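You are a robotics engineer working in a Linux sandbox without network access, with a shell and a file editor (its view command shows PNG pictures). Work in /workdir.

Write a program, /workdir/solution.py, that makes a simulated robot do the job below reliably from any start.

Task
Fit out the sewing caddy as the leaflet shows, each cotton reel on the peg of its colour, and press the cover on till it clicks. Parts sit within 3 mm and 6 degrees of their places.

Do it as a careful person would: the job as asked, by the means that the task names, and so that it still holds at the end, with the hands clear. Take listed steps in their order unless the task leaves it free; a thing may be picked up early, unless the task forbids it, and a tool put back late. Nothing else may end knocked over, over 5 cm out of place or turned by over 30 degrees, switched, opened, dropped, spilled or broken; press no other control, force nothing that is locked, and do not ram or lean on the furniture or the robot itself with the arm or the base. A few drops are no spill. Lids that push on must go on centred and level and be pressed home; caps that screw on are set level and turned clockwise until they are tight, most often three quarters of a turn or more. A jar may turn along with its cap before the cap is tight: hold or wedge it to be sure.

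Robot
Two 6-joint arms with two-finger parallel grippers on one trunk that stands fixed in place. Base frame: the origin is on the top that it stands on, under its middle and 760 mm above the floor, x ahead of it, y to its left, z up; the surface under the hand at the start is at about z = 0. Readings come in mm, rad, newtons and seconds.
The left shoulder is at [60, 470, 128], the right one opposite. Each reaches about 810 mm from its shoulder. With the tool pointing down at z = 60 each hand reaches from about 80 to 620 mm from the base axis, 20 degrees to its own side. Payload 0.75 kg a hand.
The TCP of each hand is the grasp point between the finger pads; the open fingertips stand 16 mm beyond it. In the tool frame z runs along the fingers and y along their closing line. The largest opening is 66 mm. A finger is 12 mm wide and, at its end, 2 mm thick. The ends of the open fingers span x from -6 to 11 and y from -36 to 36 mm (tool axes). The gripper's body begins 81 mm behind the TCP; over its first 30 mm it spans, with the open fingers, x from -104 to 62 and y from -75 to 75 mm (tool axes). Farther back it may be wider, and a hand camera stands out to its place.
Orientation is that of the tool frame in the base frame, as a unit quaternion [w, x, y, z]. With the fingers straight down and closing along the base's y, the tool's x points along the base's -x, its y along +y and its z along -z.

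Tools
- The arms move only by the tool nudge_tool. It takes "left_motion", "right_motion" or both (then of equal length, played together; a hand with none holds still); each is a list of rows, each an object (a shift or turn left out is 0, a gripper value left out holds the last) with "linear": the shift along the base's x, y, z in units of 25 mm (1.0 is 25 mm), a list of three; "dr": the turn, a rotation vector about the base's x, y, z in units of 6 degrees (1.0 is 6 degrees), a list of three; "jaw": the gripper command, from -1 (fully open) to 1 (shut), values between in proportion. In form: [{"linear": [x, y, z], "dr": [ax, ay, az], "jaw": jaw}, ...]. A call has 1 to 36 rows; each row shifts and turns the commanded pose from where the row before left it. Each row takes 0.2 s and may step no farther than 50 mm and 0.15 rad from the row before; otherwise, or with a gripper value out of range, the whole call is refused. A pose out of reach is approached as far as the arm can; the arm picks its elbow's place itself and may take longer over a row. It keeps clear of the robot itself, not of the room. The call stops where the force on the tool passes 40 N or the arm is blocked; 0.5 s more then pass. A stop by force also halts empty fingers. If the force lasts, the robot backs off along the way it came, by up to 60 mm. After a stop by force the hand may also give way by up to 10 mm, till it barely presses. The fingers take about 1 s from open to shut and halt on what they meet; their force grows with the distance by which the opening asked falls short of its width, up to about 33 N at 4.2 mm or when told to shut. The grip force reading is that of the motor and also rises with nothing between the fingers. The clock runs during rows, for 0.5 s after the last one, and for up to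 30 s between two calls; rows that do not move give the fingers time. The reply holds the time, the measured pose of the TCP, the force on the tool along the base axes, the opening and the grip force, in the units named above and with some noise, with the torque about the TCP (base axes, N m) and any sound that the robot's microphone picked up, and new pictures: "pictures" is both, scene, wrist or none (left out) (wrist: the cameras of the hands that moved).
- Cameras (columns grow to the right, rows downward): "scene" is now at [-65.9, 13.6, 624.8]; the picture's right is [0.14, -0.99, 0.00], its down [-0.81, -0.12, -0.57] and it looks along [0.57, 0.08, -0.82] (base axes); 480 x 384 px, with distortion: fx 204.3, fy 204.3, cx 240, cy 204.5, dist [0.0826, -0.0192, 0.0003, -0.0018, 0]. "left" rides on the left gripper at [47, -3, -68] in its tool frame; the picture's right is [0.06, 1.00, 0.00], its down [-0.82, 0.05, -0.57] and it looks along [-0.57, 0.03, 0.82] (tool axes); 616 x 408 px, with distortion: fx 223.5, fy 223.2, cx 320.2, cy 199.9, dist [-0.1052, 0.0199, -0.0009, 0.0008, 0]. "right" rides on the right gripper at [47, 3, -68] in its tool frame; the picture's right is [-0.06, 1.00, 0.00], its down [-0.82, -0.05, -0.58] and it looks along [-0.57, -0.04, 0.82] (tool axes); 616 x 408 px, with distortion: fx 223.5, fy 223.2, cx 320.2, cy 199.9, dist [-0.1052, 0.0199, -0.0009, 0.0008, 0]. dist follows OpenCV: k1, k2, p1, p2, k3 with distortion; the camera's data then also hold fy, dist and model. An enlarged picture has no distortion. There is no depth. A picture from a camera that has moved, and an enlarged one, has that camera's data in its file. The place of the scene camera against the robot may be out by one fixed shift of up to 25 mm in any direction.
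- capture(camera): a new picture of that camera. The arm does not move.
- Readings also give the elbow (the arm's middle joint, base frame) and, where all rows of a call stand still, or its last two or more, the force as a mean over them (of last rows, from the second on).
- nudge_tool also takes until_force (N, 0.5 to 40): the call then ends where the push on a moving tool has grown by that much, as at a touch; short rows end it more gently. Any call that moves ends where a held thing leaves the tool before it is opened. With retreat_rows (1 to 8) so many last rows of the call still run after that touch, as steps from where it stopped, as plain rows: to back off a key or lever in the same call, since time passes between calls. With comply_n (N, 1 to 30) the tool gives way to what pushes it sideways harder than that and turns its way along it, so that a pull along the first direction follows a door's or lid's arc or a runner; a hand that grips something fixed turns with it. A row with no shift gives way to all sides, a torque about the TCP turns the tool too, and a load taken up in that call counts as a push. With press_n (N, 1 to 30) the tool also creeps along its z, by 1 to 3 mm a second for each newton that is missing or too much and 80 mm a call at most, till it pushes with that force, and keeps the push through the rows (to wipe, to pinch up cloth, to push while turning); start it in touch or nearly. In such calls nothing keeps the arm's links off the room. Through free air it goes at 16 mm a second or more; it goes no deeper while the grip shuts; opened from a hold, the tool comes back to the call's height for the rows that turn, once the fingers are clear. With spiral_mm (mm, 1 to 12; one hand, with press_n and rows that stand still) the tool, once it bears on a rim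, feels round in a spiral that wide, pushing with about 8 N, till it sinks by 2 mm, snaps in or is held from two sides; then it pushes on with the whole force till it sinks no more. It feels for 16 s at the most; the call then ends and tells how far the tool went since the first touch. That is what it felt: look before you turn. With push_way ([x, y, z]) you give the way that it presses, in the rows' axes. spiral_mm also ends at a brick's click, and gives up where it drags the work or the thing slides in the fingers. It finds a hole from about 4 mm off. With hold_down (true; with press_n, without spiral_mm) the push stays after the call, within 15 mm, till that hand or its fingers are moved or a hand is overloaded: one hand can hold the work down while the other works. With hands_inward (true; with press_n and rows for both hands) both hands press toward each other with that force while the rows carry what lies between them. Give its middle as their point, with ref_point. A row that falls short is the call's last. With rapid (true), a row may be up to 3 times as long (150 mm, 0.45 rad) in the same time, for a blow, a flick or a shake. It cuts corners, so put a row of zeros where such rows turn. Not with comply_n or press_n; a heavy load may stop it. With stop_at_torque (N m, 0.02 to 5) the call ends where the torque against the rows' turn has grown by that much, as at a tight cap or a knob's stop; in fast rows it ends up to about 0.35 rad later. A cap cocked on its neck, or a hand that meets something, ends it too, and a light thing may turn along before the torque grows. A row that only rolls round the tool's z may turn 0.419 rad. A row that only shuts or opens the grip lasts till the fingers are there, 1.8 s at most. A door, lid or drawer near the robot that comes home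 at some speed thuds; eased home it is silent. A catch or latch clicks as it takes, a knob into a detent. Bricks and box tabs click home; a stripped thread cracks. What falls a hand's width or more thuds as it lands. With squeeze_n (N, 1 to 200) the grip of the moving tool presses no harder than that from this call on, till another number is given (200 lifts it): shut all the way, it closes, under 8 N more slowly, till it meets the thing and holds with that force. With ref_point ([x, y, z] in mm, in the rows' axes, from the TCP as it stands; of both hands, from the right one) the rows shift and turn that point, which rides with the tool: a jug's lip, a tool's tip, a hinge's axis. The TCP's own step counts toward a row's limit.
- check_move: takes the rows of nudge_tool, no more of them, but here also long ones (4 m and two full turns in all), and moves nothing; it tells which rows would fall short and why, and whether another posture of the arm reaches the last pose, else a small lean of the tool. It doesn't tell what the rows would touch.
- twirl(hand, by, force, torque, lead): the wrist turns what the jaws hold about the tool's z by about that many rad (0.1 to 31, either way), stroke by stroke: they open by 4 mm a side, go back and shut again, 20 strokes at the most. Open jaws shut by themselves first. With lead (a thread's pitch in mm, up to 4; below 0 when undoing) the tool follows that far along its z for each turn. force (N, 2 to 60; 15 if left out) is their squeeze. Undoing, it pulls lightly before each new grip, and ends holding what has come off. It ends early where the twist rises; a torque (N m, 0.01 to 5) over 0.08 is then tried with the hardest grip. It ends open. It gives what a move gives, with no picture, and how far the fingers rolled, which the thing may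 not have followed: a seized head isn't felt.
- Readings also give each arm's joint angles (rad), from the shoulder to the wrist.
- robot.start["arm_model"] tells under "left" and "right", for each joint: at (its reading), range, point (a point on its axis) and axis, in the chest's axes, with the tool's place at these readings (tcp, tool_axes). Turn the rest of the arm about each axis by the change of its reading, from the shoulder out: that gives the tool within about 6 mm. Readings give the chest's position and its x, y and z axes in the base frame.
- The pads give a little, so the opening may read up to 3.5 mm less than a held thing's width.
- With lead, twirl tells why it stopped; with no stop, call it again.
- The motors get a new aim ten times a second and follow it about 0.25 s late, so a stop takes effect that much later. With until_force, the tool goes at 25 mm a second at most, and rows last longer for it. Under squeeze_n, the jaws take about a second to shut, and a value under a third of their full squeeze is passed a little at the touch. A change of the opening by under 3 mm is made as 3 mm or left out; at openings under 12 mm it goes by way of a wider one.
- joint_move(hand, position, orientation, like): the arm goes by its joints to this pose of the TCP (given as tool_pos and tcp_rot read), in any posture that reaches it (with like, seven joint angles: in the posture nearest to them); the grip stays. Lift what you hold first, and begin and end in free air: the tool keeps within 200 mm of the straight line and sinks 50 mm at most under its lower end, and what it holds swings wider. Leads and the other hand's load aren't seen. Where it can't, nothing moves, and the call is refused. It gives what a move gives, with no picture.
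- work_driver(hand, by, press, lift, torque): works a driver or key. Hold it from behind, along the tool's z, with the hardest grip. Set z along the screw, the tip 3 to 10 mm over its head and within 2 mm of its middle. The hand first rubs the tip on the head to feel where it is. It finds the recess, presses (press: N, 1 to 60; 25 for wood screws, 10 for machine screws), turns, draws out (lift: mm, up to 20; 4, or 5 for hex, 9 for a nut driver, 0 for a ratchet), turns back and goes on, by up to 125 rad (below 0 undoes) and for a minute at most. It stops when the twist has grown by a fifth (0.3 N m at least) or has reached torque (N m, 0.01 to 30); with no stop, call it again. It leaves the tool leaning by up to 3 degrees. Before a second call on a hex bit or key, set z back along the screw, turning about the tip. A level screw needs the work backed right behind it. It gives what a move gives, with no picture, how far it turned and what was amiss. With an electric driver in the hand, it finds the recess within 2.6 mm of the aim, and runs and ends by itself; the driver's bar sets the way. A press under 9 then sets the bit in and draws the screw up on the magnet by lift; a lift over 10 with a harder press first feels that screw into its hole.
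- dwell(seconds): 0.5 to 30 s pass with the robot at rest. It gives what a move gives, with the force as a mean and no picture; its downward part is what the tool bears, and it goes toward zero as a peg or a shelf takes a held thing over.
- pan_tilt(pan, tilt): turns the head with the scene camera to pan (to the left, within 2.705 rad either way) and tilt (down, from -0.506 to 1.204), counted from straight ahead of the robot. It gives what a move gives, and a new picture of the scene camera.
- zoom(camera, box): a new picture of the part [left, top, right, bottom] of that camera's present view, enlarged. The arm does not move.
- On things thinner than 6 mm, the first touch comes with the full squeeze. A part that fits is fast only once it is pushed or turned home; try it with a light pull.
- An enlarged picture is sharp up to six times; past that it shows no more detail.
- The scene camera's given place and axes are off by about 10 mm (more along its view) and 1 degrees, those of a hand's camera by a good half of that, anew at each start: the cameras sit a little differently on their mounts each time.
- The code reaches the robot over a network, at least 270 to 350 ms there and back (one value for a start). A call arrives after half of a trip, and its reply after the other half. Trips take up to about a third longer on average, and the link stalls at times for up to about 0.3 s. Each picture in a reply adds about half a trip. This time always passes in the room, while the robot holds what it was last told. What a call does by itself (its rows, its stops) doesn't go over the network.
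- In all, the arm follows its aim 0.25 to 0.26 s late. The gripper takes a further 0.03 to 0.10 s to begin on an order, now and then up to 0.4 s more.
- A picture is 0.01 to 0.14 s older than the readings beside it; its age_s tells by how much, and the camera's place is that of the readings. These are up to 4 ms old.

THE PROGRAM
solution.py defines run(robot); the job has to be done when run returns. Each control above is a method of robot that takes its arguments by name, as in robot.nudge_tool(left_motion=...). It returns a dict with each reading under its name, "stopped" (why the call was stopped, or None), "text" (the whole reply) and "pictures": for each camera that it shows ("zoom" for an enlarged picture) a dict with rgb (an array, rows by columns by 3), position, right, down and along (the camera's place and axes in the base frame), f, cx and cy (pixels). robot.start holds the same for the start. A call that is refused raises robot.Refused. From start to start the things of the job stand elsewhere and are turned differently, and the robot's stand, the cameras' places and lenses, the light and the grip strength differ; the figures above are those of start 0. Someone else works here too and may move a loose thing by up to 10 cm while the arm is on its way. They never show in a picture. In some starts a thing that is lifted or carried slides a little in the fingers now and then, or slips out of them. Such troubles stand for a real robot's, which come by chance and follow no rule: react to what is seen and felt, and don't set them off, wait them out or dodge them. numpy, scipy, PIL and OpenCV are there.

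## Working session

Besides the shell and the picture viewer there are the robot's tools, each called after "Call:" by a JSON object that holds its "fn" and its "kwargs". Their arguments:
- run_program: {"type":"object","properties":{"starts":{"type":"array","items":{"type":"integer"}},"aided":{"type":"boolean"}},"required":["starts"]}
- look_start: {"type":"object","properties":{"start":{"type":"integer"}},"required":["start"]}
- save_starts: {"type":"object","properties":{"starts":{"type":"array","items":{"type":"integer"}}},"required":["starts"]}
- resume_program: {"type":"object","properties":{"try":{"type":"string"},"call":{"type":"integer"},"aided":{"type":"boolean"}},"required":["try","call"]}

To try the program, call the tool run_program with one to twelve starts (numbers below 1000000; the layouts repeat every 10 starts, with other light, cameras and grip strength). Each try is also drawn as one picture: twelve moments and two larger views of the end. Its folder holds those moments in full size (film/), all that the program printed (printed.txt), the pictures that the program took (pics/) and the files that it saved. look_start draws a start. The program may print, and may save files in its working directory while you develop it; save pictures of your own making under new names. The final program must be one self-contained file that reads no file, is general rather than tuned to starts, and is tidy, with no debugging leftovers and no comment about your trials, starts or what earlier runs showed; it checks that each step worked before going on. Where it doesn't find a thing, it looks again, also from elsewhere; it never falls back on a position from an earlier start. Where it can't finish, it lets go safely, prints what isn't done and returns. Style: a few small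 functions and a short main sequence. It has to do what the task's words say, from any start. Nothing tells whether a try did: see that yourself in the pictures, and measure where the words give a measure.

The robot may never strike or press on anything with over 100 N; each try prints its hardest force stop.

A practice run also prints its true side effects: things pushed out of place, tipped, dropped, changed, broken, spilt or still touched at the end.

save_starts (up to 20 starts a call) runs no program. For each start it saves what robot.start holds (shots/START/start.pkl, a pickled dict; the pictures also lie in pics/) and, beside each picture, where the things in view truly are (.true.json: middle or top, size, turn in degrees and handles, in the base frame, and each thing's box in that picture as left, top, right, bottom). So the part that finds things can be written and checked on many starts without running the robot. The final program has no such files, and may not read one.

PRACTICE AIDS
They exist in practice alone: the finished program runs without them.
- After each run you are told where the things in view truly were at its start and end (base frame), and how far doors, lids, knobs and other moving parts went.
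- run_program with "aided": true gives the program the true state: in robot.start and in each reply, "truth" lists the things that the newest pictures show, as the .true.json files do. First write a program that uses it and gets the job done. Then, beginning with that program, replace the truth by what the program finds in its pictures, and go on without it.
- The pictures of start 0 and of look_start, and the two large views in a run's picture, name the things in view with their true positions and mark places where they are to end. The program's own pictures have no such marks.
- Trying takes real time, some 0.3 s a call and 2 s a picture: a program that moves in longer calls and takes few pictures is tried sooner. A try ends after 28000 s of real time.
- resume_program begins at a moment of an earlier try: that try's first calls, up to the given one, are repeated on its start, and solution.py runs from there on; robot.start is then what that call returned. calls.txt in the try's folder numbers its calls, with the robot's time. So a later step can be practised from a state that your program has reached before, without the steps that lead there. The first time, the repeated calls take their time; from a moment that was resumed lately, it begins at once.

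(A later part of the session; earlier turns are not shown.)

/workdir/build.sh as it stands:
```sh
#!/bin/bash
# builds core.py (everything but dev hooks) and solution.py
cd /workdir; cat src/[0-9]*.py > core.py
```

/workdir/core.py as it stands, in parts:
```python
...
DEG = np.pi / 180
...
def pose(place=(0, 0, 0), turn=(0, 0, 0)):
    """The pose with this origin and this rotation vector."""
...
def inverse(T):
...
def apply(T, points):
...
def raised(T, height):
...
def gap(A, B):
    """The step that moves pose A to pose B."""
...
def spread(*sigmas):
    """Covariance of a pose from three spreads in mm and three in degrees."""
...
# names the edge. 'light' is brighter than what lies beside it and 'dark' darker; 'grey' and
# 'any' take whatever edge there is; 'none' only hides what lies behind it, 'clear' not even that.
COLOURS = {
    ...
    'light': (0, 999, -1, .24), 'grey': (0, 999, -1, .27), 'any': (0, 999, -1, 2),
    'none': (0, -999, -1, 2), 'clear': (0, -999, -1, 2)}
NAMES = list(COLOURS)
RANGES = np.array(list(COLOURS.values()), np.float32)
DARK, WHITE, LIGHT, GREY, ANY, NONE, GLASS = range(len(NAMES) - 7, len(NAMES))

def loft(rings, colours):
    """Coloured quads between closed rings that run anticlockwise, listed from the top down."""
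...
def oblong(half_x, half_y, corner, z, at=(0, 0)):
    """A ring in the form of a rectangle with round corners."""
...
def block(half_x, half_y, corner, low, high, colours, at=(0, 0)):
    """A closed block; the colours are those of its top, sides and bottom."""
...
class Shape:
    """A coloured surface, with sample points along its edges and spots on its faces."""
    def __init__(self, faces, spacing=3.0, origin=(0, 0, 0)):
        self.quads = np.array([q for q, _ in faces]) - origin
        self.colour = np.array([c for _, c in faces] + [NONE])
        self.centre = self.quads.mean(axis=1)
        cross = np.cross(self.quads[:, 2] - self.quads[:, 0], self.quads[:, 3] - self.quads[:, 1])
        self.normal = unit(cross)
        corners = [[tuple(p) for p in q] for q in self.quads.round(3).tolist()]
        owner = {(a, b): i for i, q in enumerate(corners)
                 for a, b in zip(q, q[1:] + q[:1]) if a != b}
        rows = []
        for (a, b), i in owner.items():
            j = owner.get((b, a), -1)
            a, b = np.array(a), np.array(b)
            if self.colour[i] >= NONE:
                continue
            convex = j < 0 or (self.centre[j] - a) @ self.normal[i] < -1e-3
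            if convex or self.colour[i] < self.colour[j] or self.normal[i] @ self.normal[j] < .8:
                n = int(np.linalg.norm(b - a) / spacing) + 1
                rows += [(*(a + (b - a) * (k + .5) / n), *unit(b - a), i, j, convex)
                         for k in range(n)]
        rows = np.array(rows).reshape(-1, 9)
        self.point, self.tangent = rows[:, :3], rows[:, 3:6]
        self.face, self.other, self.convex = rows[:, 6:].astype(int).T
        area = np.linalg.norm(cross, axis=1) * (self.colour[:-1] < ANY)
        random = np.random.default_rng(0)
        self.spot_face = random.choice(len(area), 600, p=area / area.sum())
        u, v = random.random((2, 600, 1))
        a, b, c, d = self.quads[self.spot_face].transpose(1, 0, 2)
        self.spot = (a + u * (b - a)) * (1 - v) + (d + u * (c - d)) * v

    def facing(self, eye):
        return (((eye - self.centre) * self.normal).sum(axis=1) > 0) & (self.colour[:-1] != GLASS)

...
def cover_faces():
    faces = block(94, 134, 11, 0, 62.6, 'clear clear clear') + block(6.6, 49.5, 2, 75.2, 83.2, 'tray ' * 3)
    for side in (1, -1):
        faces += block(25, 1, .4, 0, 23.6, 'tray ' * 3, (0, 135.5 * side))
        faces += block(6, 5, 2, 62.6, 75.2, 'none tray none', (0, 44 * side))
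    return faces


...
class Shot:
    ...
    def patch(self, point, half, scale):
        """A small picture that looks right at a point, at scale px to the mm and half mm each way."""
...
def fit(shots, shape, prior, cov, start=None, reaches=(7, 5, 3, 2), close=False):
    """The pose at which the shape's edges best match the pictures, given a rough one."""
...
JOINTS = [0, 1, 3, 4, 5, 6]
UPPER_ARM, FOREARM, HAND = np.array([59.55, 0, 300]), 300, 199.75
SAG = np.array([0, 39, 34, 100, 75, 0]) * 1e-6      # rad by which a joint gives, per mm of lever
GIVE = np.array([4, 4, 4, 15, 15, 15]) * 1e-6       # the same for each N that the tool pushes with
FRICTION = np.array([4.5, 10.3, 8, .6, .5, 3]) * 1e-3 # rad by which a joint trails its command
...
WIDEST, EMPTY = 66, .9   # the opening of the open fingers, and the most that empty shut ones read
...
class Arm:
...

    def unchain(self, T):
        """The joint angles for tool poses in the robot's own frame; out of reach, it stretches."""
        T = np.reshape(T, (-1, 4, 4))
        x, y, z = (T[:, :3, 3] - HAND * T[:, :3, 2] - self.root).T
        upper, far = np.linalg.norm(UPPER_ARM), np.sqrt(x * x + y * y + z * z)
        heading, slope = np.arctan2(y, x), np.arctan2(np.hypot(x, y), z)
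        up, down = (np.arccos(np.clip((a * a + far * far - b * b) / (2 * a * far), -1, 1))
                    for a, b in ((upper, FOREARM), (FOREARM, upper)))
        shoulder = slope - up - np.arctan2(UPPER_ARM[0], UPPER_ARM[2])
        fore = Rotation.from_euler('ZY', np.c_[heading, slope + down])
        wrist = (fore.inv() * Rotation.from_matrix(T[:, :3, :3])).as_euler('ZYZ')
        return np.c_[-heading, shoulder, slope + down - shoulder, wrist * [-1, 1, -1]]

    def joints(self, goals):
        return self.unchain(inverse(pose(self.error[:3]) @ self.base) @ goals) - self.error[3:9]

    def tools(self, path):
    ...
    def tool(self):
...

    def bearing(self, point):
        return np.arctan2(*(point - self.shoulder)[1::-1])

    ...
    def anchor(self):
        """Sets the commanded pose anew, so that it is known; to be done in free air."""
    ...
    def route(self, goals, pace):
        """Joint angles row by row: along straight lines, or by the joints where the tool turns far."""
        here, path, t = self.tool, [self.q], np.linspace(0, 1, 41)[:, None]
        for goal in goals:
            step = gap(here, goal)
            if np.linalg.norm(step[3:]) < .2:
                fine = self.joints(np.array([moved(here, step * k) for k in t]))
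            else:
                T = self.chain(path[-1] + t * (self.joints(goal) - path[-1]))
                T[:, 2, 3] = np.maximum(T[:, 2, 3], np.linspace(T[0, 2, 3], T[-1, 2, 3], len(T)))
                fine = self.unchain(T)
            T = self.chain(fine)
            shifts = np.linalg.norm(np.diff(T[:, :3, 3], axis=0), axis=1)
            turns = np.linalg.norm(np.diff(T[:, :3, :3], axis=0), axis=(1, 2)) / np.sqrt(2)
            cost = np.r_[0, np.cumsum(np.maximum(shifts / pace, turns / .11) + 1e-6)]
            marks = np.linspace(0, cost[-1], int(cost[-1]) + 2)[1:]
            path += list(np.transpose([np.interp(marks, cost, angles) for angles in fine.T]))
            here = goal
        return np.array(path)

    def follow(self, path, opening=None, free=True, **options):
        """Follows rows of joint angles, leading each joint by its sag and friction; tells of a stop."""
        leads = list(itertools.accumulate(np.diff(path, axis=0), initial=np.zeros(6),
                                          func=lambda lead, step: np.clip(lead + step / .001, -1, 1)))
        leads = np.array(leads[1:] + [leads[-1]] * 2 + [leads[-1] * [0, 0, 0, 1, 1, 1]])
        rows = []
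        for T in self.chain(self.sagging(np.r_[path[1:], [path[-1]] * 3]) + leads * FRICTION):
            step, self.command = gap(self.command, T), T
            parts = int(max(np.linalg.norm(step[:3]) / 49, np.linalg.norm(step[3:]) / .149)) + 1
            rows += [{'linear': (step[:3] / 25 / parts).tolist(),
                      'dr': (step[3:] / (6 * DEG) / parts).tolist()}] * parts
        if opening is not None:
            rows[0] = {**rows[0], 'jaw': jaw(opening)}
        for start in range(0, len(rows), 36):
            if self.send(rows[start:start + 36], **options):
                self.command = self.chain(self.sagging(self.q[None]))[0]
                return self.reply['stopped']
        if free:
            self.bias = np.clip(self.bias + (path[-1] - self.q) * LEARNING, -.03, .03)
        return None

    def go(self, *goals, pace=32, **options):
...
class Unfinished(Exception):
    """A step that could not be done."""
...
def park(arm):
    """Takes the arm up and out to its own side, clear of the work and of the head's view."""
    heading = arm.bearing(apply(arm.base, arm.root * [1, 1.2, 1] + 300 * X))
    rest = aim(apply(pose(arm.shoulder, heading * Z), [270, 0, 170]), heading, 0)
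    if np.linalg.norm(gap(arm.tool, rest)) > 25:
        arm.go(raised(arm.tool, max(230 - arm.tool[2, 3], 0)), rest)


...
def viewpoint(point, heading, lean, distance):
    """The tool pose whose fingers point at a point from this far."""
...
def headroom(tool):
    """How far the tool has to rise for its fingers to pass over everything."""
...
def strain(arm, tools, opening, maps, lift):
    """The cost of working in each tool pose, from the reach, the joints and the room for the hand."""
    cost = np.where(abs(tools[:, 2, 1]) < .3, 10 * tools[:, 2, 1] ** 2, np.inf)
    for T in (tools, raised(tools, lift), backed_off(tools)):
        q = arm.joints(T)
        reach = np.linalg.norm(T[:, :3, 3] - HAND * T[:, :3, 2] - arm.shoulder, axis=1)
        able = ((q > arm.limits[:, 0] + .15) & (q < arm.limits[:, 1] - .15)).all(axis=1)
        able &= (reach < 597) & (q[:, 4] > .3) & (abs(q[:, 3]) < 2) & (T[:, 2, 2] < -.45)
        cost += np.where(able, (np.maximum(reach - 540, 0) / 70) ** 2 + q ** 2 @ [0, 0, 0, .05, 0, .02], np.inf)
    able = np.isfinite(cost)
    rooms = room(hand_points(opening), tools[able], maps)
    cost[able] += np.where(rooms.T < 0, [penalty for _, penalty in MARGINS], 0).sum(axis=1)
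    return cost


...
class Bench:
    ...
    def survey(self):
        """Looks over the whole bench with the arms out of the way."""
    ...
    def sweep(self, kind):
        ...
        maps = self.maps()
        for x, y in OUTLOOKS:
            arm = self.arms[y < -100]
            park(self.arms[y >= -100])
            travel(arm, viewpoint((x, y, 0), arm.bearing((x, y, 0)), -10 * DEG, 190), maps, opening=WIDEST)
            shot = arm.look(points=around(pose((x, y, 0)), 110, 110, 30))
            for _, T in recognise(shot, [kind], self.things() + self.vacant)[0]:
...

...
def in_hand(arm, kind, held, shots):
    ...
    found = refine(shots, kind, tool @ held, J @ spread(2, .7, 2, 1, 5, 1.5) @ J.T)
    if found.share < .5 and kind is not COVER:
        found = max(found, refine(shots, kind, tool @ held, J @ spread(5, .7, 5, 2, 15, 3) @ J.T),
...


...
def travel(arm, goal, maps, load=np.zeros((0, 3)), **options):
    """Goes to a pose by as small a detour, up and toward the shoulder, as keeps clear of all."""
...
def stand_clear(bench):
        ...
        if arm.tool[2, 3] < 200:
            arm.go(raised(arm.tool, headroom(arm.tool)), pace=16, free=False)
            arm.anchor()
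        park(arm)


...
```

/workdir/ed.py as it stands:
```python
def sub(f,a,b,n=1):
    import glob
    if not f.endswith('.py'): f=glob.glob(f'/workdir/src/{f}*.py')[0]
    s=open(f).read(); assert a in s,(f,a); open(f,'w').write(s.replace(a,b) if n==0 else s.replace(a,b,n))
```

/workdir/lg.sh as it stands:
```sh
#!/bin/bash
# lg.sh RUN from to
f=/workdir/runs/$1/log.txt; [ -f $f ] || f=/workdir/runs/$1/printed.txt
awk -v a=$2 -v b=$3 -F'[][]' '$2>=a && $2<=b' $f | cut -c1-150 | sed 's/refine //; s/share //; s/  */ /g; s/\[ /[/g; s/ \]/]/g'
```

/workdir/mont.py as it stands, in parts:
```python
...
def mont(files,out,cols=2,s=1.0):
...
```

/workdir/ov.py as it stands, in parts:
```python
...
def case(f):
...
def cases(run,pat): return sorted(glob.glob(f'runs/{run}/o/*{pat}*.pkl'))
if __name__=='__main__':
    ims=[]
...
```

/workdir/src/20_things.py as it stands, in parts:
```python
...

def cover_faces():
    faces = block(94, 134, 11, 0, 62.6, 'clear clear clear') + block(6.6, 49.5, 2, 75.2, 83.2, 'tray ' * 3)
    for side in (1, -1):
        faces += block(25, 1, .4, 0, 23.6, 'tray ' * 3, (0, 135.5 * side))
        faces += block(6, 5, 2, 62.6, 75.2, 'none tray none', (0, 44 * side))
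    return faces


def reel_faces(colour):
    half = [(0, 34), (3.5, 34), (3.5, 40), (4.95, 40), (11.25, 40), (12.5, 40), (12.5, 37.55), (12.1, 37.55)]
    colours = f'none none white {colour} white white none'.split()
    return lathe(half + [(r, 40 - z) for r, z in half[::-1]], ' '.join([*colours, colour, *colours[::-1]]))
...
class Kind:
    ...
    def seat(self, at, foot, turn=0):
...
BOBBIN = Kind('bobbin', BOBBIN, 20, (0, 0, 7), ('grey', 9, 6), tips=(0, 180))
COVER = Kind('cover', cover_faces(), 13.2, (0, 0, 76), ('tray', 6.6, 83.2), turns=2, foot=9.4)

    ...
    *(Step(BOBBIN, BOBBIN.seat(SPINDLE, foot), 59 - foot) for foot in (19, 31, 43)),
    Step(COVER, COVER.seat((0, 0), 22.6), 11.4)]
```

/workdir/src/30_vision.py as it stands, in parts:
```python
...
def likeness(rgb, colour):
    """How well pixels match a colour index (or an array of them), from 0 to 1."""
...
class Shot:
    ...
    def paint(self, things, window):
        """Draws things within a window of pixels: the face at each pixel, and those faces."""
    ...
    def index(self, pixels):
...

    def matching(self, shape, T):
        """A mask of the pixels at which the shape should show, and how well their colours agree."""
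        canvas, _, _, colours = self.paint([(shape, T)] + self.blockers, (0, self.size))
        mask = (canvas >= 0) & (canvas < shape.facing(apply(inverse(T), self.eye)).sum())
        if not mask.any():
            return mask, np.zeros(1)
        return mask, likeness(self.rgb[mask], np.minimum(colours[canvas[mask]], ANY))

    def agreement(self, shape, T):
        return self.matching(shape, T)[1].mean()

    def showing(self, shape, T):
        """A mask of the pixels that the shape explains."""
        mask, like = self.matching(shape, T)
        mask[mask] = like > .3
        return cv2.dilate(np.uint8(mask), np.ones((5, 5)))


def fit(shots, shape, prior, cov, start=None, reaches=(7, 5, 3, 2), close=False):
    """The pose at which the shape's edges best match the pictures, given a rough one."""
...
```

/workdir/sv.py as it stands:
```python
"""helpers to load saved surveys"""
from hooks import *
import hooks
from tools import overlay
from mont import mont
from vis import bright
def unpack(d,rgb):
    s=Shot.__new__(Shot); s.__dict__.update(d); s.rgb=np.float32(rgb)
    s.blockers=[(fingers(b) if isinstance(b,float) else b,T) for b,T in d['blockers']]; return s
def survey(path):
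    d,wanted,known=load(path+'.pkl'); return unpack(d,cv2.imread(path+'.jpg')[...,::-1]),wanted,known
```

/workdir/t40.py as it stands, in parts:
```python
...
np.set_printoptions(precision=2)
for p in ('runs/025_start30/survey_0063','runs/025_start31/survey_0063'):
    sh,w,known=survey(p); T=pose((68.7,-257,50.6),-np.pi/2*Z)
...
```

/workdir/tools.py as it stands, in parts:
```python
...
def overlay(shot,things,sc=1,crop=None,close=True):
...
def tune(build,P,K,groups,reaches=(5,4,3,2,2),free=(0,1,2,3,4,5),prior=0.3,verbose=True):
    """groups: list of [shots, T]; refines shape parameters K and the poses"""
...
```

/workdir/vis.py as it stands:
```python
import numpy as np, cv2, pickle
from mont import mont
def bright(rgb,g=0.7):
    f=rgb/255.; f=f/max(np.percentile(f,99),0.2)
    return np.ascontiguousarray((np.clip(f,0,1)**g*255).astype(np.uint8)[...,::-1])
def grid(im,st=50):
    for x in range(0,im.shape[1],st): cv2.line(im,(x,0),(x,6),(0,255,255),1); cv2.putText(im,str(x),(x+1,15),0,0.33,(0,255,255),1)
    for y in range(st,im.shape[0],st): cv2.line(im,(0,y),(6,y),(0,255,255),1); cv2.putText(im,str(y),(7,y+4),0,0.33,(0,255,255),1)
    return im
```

View /workdir/v/a.png

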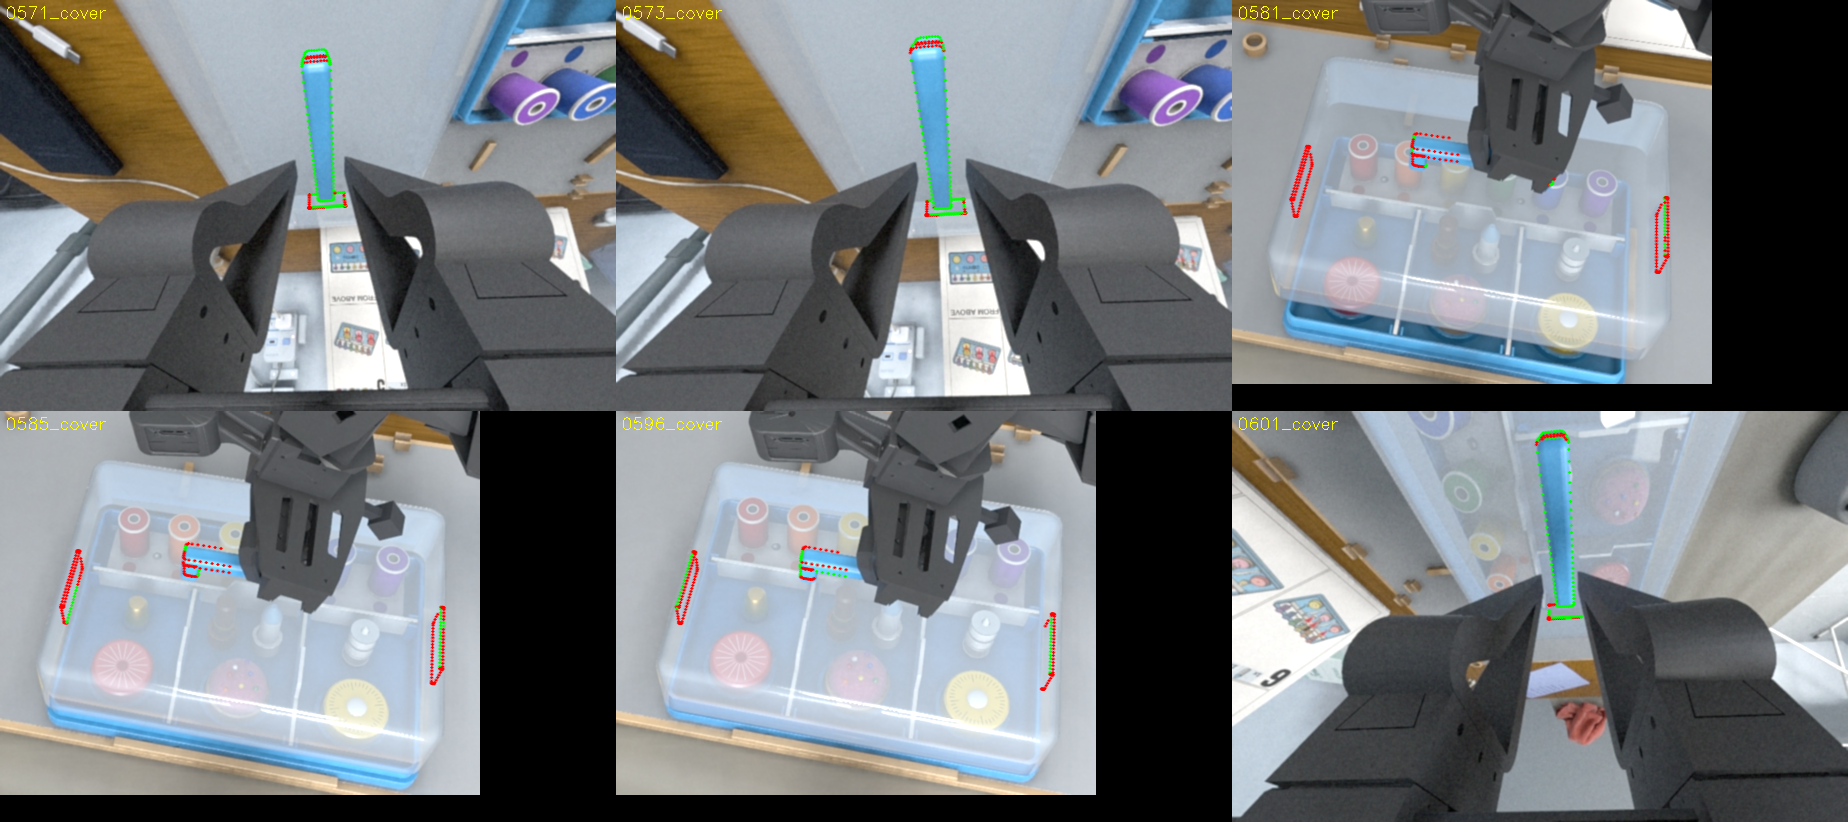

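```bash
cd /workdir; ./lg.sh 025_start31 562 610; ./lg.sh 025_start30 648 700; python3 sm.py 025
```

```text
[562] grip 25.0 -> 25.2 F0 moved [-0. 0.9 0.2]
[564] bobbin [0.8 -0.7 -1.3 -0.1 0.2 -0.] 0.73 n 105 at [2.8 -85.7 47.7] axis [0.2 0.1] agree 0.93 confirm<let_go
[564] == step 19 cover t=894
[564] plan r0.1 -0/15>90/15 at [68.7 -257.1 50.2] tilt 0
[569] plan r0.1 -0/15>90/15 at [68.7 -257.1 50.2] tilt 0
[571] cover [-1.3 0.4 2.3 -0.5 0.6 -0.1] 0.69 n 120 at [67.4 -256.7 52.6] axis [0.7 0.6] agree 0.85 confirm<sight
[571] plan r0.1 -0/14>90/15 at [67.4 -256.7 52.6] tilt 1
[573] cover [-0.1 -0.3 0.2 -0.1 0.1 0.] 0.66 n 115 at [67.3 -257. 52.8] axis [0.8 0.7] agree 0.87 confirm<pick
[575] settled in 1 [-0.3 1. -0.2] yaw -0.1 
[576] grip 0.0 -> 13.6 F33 moved [-0.2 -0.5 0.]
[579] calib False [0. 0. 0. 0. 0. 0.]
[581] cover [-0.4 0.6 0.5 0.5 0.4 0.] 0.33 n 160 at [-1.5 -1.3 125.6] axis [0.2 0.1] agree 0.38 in_hand<look_at_seat
[583] calib False [0. 0. 0. 0. 0. 0.]
[585] cover [0.1 0.8 -1. 0.6 -0.1 0.2] 0.38 n 185 at [0.8 1. 79.] axis [-0.2 -0.5] agree 0.38 in_hand<look_at_seat
[591] settled in 6 [-0.1 -0.6 -0.5] yaw -0.1 
[592] entered [0.4 0.1 0.7] F [0. -2.3 -2.6]
[594] calib False [0. 0. 0. 0. 0. 0.]
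[596] cover [-0.3 0.1 -0.5 -0. 0.5 -0.2] 0.45 n 204 at [0. 0.8 64.8] axis [0.3 -0.5] agree 0.38 in_hand<look_at_seat
[597] SOUND 'snap'
[598] pressed 26 [0.5 -0.8 112.3]
[599] grip 18.2 -> 18.4 F0 moved [-0.2 1.5 0.4]
[601] cover [-0.1 -1.2 1.2 0. 0.1 -0.2] 0.66 n 93 at [-0.1 -1.2 65.4] axis [0.1 -0.] agree 0.89 confirm<let_go
[604] END t=969
[648] survey missing [] found [('cover', 69, -257, 50, 0)]
[648] == step 19 cover t=1010
[648] plan r0.1 0/15>90/15 at [68.5 -256.9 50.4] tilt 0
[652] plan r0.1 0/15>90/15 at [68.5 -256.9 50.4] tilt 0
[654] cover [-0.3 0.1 2.5 -0.1 1. -0.2] 0.65 n 95 at [68.2 -256.8 52.9] axis [0.9 0.1] agree 0.86 confirm<sight
[654] plan r0.1 -0/14>90/15 at [68.2 -256.8 52.9] tilt 1
[656] cover [0.1 0.1 0.6 -0.1 0.2 0.] 0.58 n 93 at [68.3 -256.7 53.5] axis [1.1 0.2] agree 0.87 confirm<pick
[657] settled in 0 [0.3 0.9 -0.3] yaw -0.3 
[658] grip 0.0 -> 13.7 F33 moved [1.2 0.6 -0.1]
[661] calib False [0. 0. 0. 0. 0. 0.]
[663] cover [-0.1 -0.1 -1.7 0.7 0.1 0.6] 0.36 n 173 at [-2.8 -0.5 122.4] axis [0.3 -0.4] agree 0.46 in_hand<look_at_seat
[665] calib False [0. 0. 0. 0. 0. 0.]
[667] cover [-0.5 1.2 -0.7 1.1 0.7 0.] 0.37 n 175 at [-0.6 1.6 80.7] axis [0.6 -1.] agree 0.43 in_hand<look_at_seat
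[674] settled in 7 [-0.4 0.4 -0.3] yaw -0.0 
[675] entered [-1.6 0.9 0.3] F [-2.4 -4.3 -3.6]
[677] calib False [0. 0. 0. 0. 0. 0.]
[679] cover [0.2 0.1 0.1 0.3 -0.3 -0.1] 0.43 n 192 at [-0.3 0.5 65.1] axis [-0.3 -0.7] agree 0.42 in_hand<look_at_seat
[680] SOUND 'snap'
[681] pressed 26 [-0. 0.4 113.6]
[682] grip 18.2 -> 18.4 F0 moved [0.7 0.8 0.1]
[684] cover [-1.1 -1.7 1.3 -0.4 0.7 -0.3] 0.75 n 111 at [-1.1 -1.7 65.5] axis [0.7 0.4] agree 0.90 confirm<let_go
[687] END t=1100
025_start30 pre {[63]   survey missing ['cover']} 0reel@63x2 11pin@367x2 19cove@584 {[586]   survey missing ['cover']; [588]   survey missing ['cover']; [590]   survey missing ['cover']; [592]   survey missing ['cover']; [594]   survey missing ['cover']; [596]   survey missing ['cover']; [598]   survey missing ['cover']; [600]   survey missing ['cover']; [607] STOPPED nudge_tool stopped in row 10 (right hand): the arm was blocked (hand on the other arm); the commanded pose is now th; [607] RETRY the arm was stopped on its way} 19cove@648 {[680] SOUND 'snap'; [687] END t=1100} 
025_start31 4gree@157x2 8shor@273x2 12tape@377x4 19cove@564 {[597] SOUND 'snap'; [604] END t=969} 
```

```bash
cd /workdir; export OMP_NUM_THREADS=1 OPENBLAS_NUM_THREADS=1; cat > t41.py <<'EOF'
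from ov import *
from sv import survey
from tools import tune
import core
def build(P):
    g=P.get
    a=np.array([0,30,60,90])*DEG
    rings=[oblong(0,0,0,g('h'))]+[oblong(g('x')-g('f')*(1-np.sin(t)),g('y')-g('f')*(1-np.sin(t)),max(g('c')-g('f')*(1-np.sin(t)),.5),g('h')-g('f')*(1-np.cos(t))) for t in a]+[oblong(g('x'),g('y'),g('c'),g('b'))]
    faces=loft(rings,'any '*5)
    faces+=block(g('hx'),g('hy'),2,g('h0'),g('h1'),'tray '*3)
    for side in (1,-1):
        faces+=block(g('lx'),g('lt'),.4,g('l0'),g('l1'),'tray '*3,(0,g('ly')*side))
        faces+=block(g('px'),g('pt'),2,g('h'),g('h0'),'none tray none',(0,g('py')*side))
    return Shape(faces,4,41.6*Z)
P=dict(h=62.6,x=94,y=134,c=11,f=8,b=0,hx=6.6,hy=49.5,h0=75.2,h1=83.2,lx=25,lt=1,l0=0,l1=23.6,ly=135.5,px=6,pt=5,py=44)
G=[]
for p in ('runs/025_start30/survey_0063','runs/025_start31/survey_0063'):
    sh,w,known=survey(p); G.append([[sh],pose((68.7,-257,50.8),-np.pi/2*Z)])
for run in ('025_start30','025_start31'):
    for f in cases(run,'cover'):
        shots,kind,T,cov,R=case(f); G.append([shots,R])
if __name__=='__main__':
    tune(build,P,['h','x','y','c','f','b','hx','hy','h0','lx','l0','l1','ly','px','pt','py'],G,reaches=(7,6,5,4,3,2,2),prior=2)
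    S=build(P); ims=[]
    for k in (0,2,5,5.5,7,11):
        shots,T=G[int(k)]; sh=shots[-1] if k==int(k) else shots[0]
        if k==0: sh=sh.patch(T[:3,3],170,1.3)
        ims.append(overlay(sh,[(S,T)]))
    for shots,T in G: print(T[:3,3],gap(pose(),T)[3:]/DEG,'%.2f'%fit(shots,S,T,spread(*[.01]*6),reaches=(3,3),close=True).share)
    mont(ims,'v/a.png',3,1)
EOF
python3 t41.py
```

```text
7 4969 0.510; 6 4949 0.451; 5 4925 0.407; 4 4833 0.377; 3 4760 0.352; 2 4514 0.304; 2 4490 0.299; 
 {'h': 61.77, 'x': 93.95, 'y': 133.13, 'c': 10.8, 'f': 8.62, 'b': 1.32, 'hx': 6.81, 'hy': 49.55, 'h0': 76.35, 'lx': 24.68, 'l0': 0.45, 'l1': 24.42, 'ly': 135.33, 'px': 6.74, 'pt': 5.78, 'py': 44.13}
[  69.2 -257.1   49.5] [  0.8  -0.  -89.8] 0.77
[  68.9 -257.1   49.4] [  0.7   0.3 -90. ] 0.82
[  69.4 -256.7   51.4] [ -0.2   0.4 -90.2] 0.84
[  69.4 -256.5   51.5] [ -0.2   0.4 -90.3] 0.82
[ -2.8   0.2 121. ] [0.6 0.3 0.7] 0.71
[-0.3  0.7 80.8] [-0.2  0.2 -0.1] 0.76
[-0.5 -0.  64.5] [-0.1  0.1 -0.4] 0.69
[-0.6 -1.2 63.9] [-0.3  0.  -0.2] 0.82
[  67.8 -255.8   52.4] [  0.4   0.8 -90.1] 0.78
[  67.8 -256.3   51.7] [  0.    0.6 -90.2] 0.74
[ -1.9  -0.3 122.9] [0.3 0.8 0.3] 0.68
[ 0.6  1.  77.7] [0.  0.2 0. ] 0.68
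[ 0.1  0.5 63.7] [-0.2  0.3 -0.3] 0.67
[-0.   0.6 63. ] [ 0.1  0.  -0.2] 0.76
```

View /workdir/v/a.png

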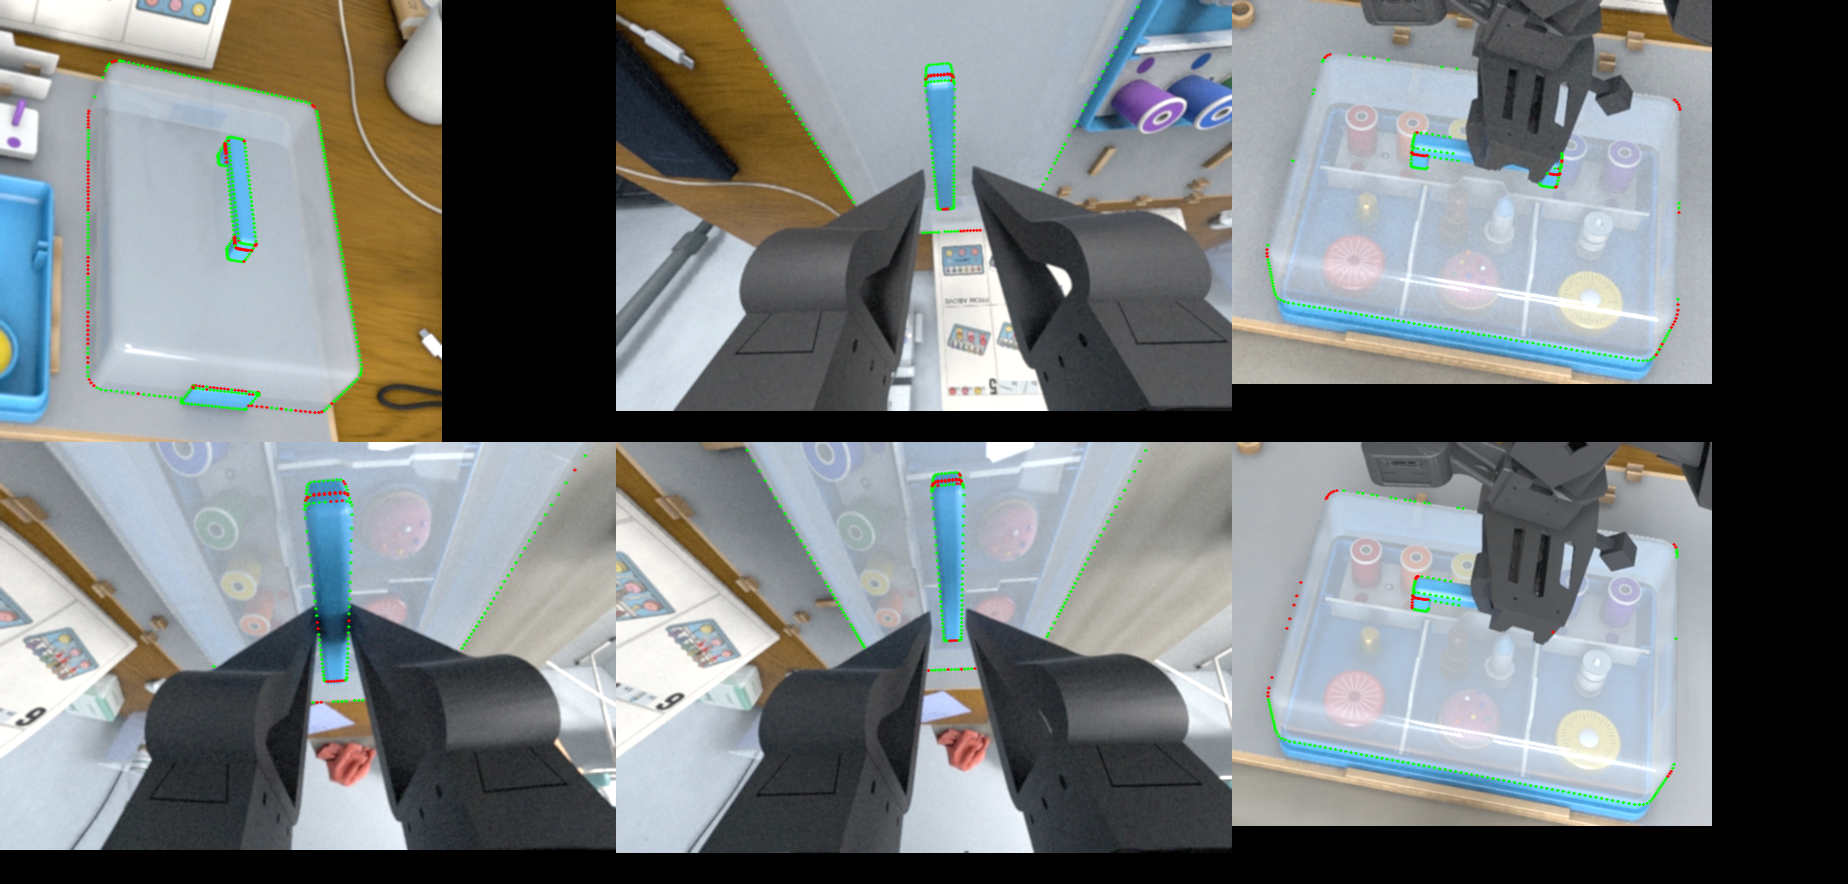

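```bash
cd /workdir; export OMP_NUM_THREADS=1 OPENBLAS_NUM_THREADS=1; cat > e.py <<'EOF'
from ed import sub
import re
s=open('src/20_things.py').read()
a=s.index('def cover_faces'); b=s.index('def reel_faces')
s=s[:a]+'''def cover_faces():
    shoulder = [(8.6 * (1 - np.sin(a)), 51.9 + 8.6 * np.cos(a)) for a in np.linspace(0, np.pi / 2, 4)]
    rings = [oblong(94 - inset, 133.2 - inset, 11 - inset, z) for inset, z in shoulder + [(0, 0)]]
    faces = loft([oblong(0, 0, 0, 60.5), *rings], 'any ' * 5) + block(6.8, 49.6, 2, 75, 81.9, 'tray ' * 3)
    for side in (1, -1):
        faces += block(24.7, 1, .4, 0, 23.1, 'tray ' * 3, (0, 135.3 * side))
        faces += block(6.8, 5.6, 2, 60.5, 75, 'none tray none', (0, 44 * side))
    return faces


'''+s[b:]
open('src/20_things.py','w').write(s)
sub('20',"13.2, (0, 0, 76), ('tray', 6.6, 83.2)","13.6, (0, 0, 75), ('tray', 6.8, 81.9)")
sub('20',"COVER.seat((0, 0), 22.6), 11.4)","COVER.seat((0, 0), 23), 11)")
sub('10',"'none' only hides what lies behind it, 'clear' not even that.","'none' only hides what lies behind it.")
sub('10',"'none': (0, -999, -1, 2), 'clear': (0, -999, -1, 2)}","'none': (0, -999, -1, 2)}")
sub('10',"DARK, WHITE, LIGHT, GREY, ANY, NONE, GLASS = range(len(NAMES) - 7, len(NAMES))","DARK, WHITE, LIGHT, GREY, ANY, NONE = range(len(NAMES) - 6, len(NAMES))")
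sub('10',"return (((eye - self.centre) * self.normal).sum(axis=1) > 0) & (self.colour[:-1] != GLASS)","return ((eye - self.centre) * self.normal).sum(axis=1) > 0")
sub('10',"if self.colour[i] >= NONE:","if self.colour[i] == NONE:")
s=open('src/30_vision.py').read()
a=s.index('    def matching'); b=s.index('def fit(')
s=s[:a]+'''    def matching(self, shape, T):
        """The pixels at which the shape should show, its colours there, and how well they agree."""
        canvas, _, _, colours = self.paint([(shape, T)] + self.blockers, (0, self.size))
        mask = (canvas >= 0) & (canvas < shape.facing(apply(inverse(T), self.eye)).sum())
        colours = np.minimum(colours[canvas[mask]], ANY)
        return mask, colours, likeness(self.rgb[mask], colours) if mask.any() else np.zeros(0)

    def agreement(self, shape, T):
        _, colours, like = self.matching(shape, T)
        return like[colours < ANY].sum() / max((colours < ANY).sum(), 1)

    def showing(self, shape, T):
        """A mask of the pixels that the shape explains."""
        mask, _, like = self.matching(shape, T)
        mask[mask] = like > .3
        return cv2.dilate(np.uint8(mask), np.ones((5, 5)))


'''+s[b:]
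open('src/30_vision.py','w').write(s)
# arms
sub('40','''    def unchain(self, T):
        """The joint angles for tool poses in the robot's own frame; out of reach, it stretches."""''','''    def unchain(self, T, reach=605):
        """The joint angles for tool poses in the robot's own frame, with the wrist kept within reach."""''')
sub('40','''        upper, far = np.linalg.norm(UPPER_ARM), np.sqrt(x * x + y * y + z * z)
''','''        upper, far = np.linalg.norm(UPPER_ARM), np.minimum(np.sqrt(x * x + y * y + z * z), reach)
''')
sub('40',"@ self.base) @ goals) - self.error[3:9]","@ self.base) @ goals, REACH) - self.error[3:9]")
sub('40',"                fine = self.unchain(T)\n","                fine = self.unchain(T, REACH)\n")
sub('40',"UPPER_ARM, FOREARM, HAND = np.array([59.55, 0, 300]), 300, 199.75\n","UPPER_ARM, FOREARM, HAND = np.array([59.55, 0, 300]), 300, 199.75\nREACH = 597   # of the wrist; a straighter elbow locks the arm\n")
sub('40','''    def bearing(self, point):''','''    def reach(self, tools):
        return np.linalg.norm(tools[:, :3, 3] - HAND * tools[:, :3, 2] - self.shoulder, axis=1)

    def bearing(self, point):''')
sub('40','''        if free:
            self.bias''','''        if free and abs(path[-1] - self.q).max() > .12:
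            return 'the arm fell short'
        if free:
            self.bias''')
sub('55','''        q = arm.joints(T)
        reach = np.linalg.norm(T[:, :3, 3] - HAND * T[:, :3, 2] - arm.shoulder, axis=1)
''','''        q, reach = arm.joints(T), arm.reach(T)
''')
sub('55',"(reach < 597)","(reach < REACH)")
sub('50','''    if np.linalg.norm(gap(arm.tool, rest)) > 25:
        arm.go(raised(arm.tool, max(230 - arm.tool[2, 3], 0)), rest)
''','''    for _ in range(4):
        if np.linalg.norm(gap(arm.tool, rest)) < 25:
            return
        if arm.go(raised(arm.tool, max(230 - arm.tool[2, 3], 0)), rest):
            arm.anchor()
    raise Unfinished(f'the {arm.side} arm is stuck')
''')
sub('60','''            travel(arm, viewpoint((x, y, 0), arm.bearing((x, y, 0)), -10 * DEG, 190), maps, opening=WIDEST)
''','''            views = np.array([viewpoint((x, y, 0), arm.bearing((x, y, 0)), lean * DEG, 190) for lean in range(-10, 60, 10)])
            travel(arm, views[np.argmax(arm.reach(views) < 560)], maps, opening=WIDEST)
''')
sub('60',"if found.share < .5 and kind is not COVER:","if found.share < .5:")
sub('70','''            arm.go(raised(arm.tool, headroom(arm.tool)), pace=16, free=False)
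            arm.anchor()
        park(arm)''','''            arm.go(raised(arm.tool, headroom(arm.tool)), pace=16, free=False)
        arm.anchor()
        park(arm)''')
EOF
python3 e.py; ./build.sh; python3 t37.py; python3 ov.py 025_start30 cover
```

```text
runs/025_start30/survey_0063
  0.70 [  68.9 -256.9   50.2] -90 share 0.73 n317 agree 0.95
  0.15 [ 42.6 110.8  50.3] -90 share 0.20 n74 agree 0.66
  0.03 [50.8  3.7 50.1] -180 share 0.05 n13 agree 0.40
  0.02 [ -93.4 -265.2   50.6] -0 share 0.10 n43 agree 0.21
runs/025_start30/survey_0648
  0.68 [  68.6 -257.    50.2] -90 share 0.73 n312 agree 0.95
  0.07 [ 42.7 -71.4  51. ] 90 share 0.24 n95 agree 0.38
  0.06 [149.3  53.4  49.7] 90 share 0.16 n52 agree 0.33
  0.05 [149.1 -52.6  50.1] -90 share 0.17 n53 agree 0.34
runs/025_start31/survey_0063
  0.80 [  68.9 -257.2   49.7] -90 share 0.82 n334 agree 0.95
  0.08 [224.9 -13.5  50.2] 90 share 0.20 n66 agree 0.41
  0.06 [  7.9 110.9  50.4] -90 share 0.09 n29 agree 0.66
  0.05 [-44.9 116.5  50.1] -90 share 0.09 n36 agree 0.52
0654_cover.pkl [ 1.2  0.2 -0.9  0.3 -0.5 -0. ] 0.85 162
0656_cover.pkl [ 1.1  0.2 -1.5  0.3 -0.7 -0.1] 0.83 154
0663_cover.pkl [-0.1  0.7 -0.6  0.2  0.1 -0.1] 0.72 398
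0667_cover.pkl [ 0.3 -0.9  0.7 -1.2 -0.4 -0.2] 0.77 412
0679_cover.pkl [-0.3 -0.7  0.3 -0.9  0.5 -0.4] 0.71 349
0684_cover.pkl [ 0.4  0.4 -1.   0.1 -0.7  0. ] 0.87 169
```

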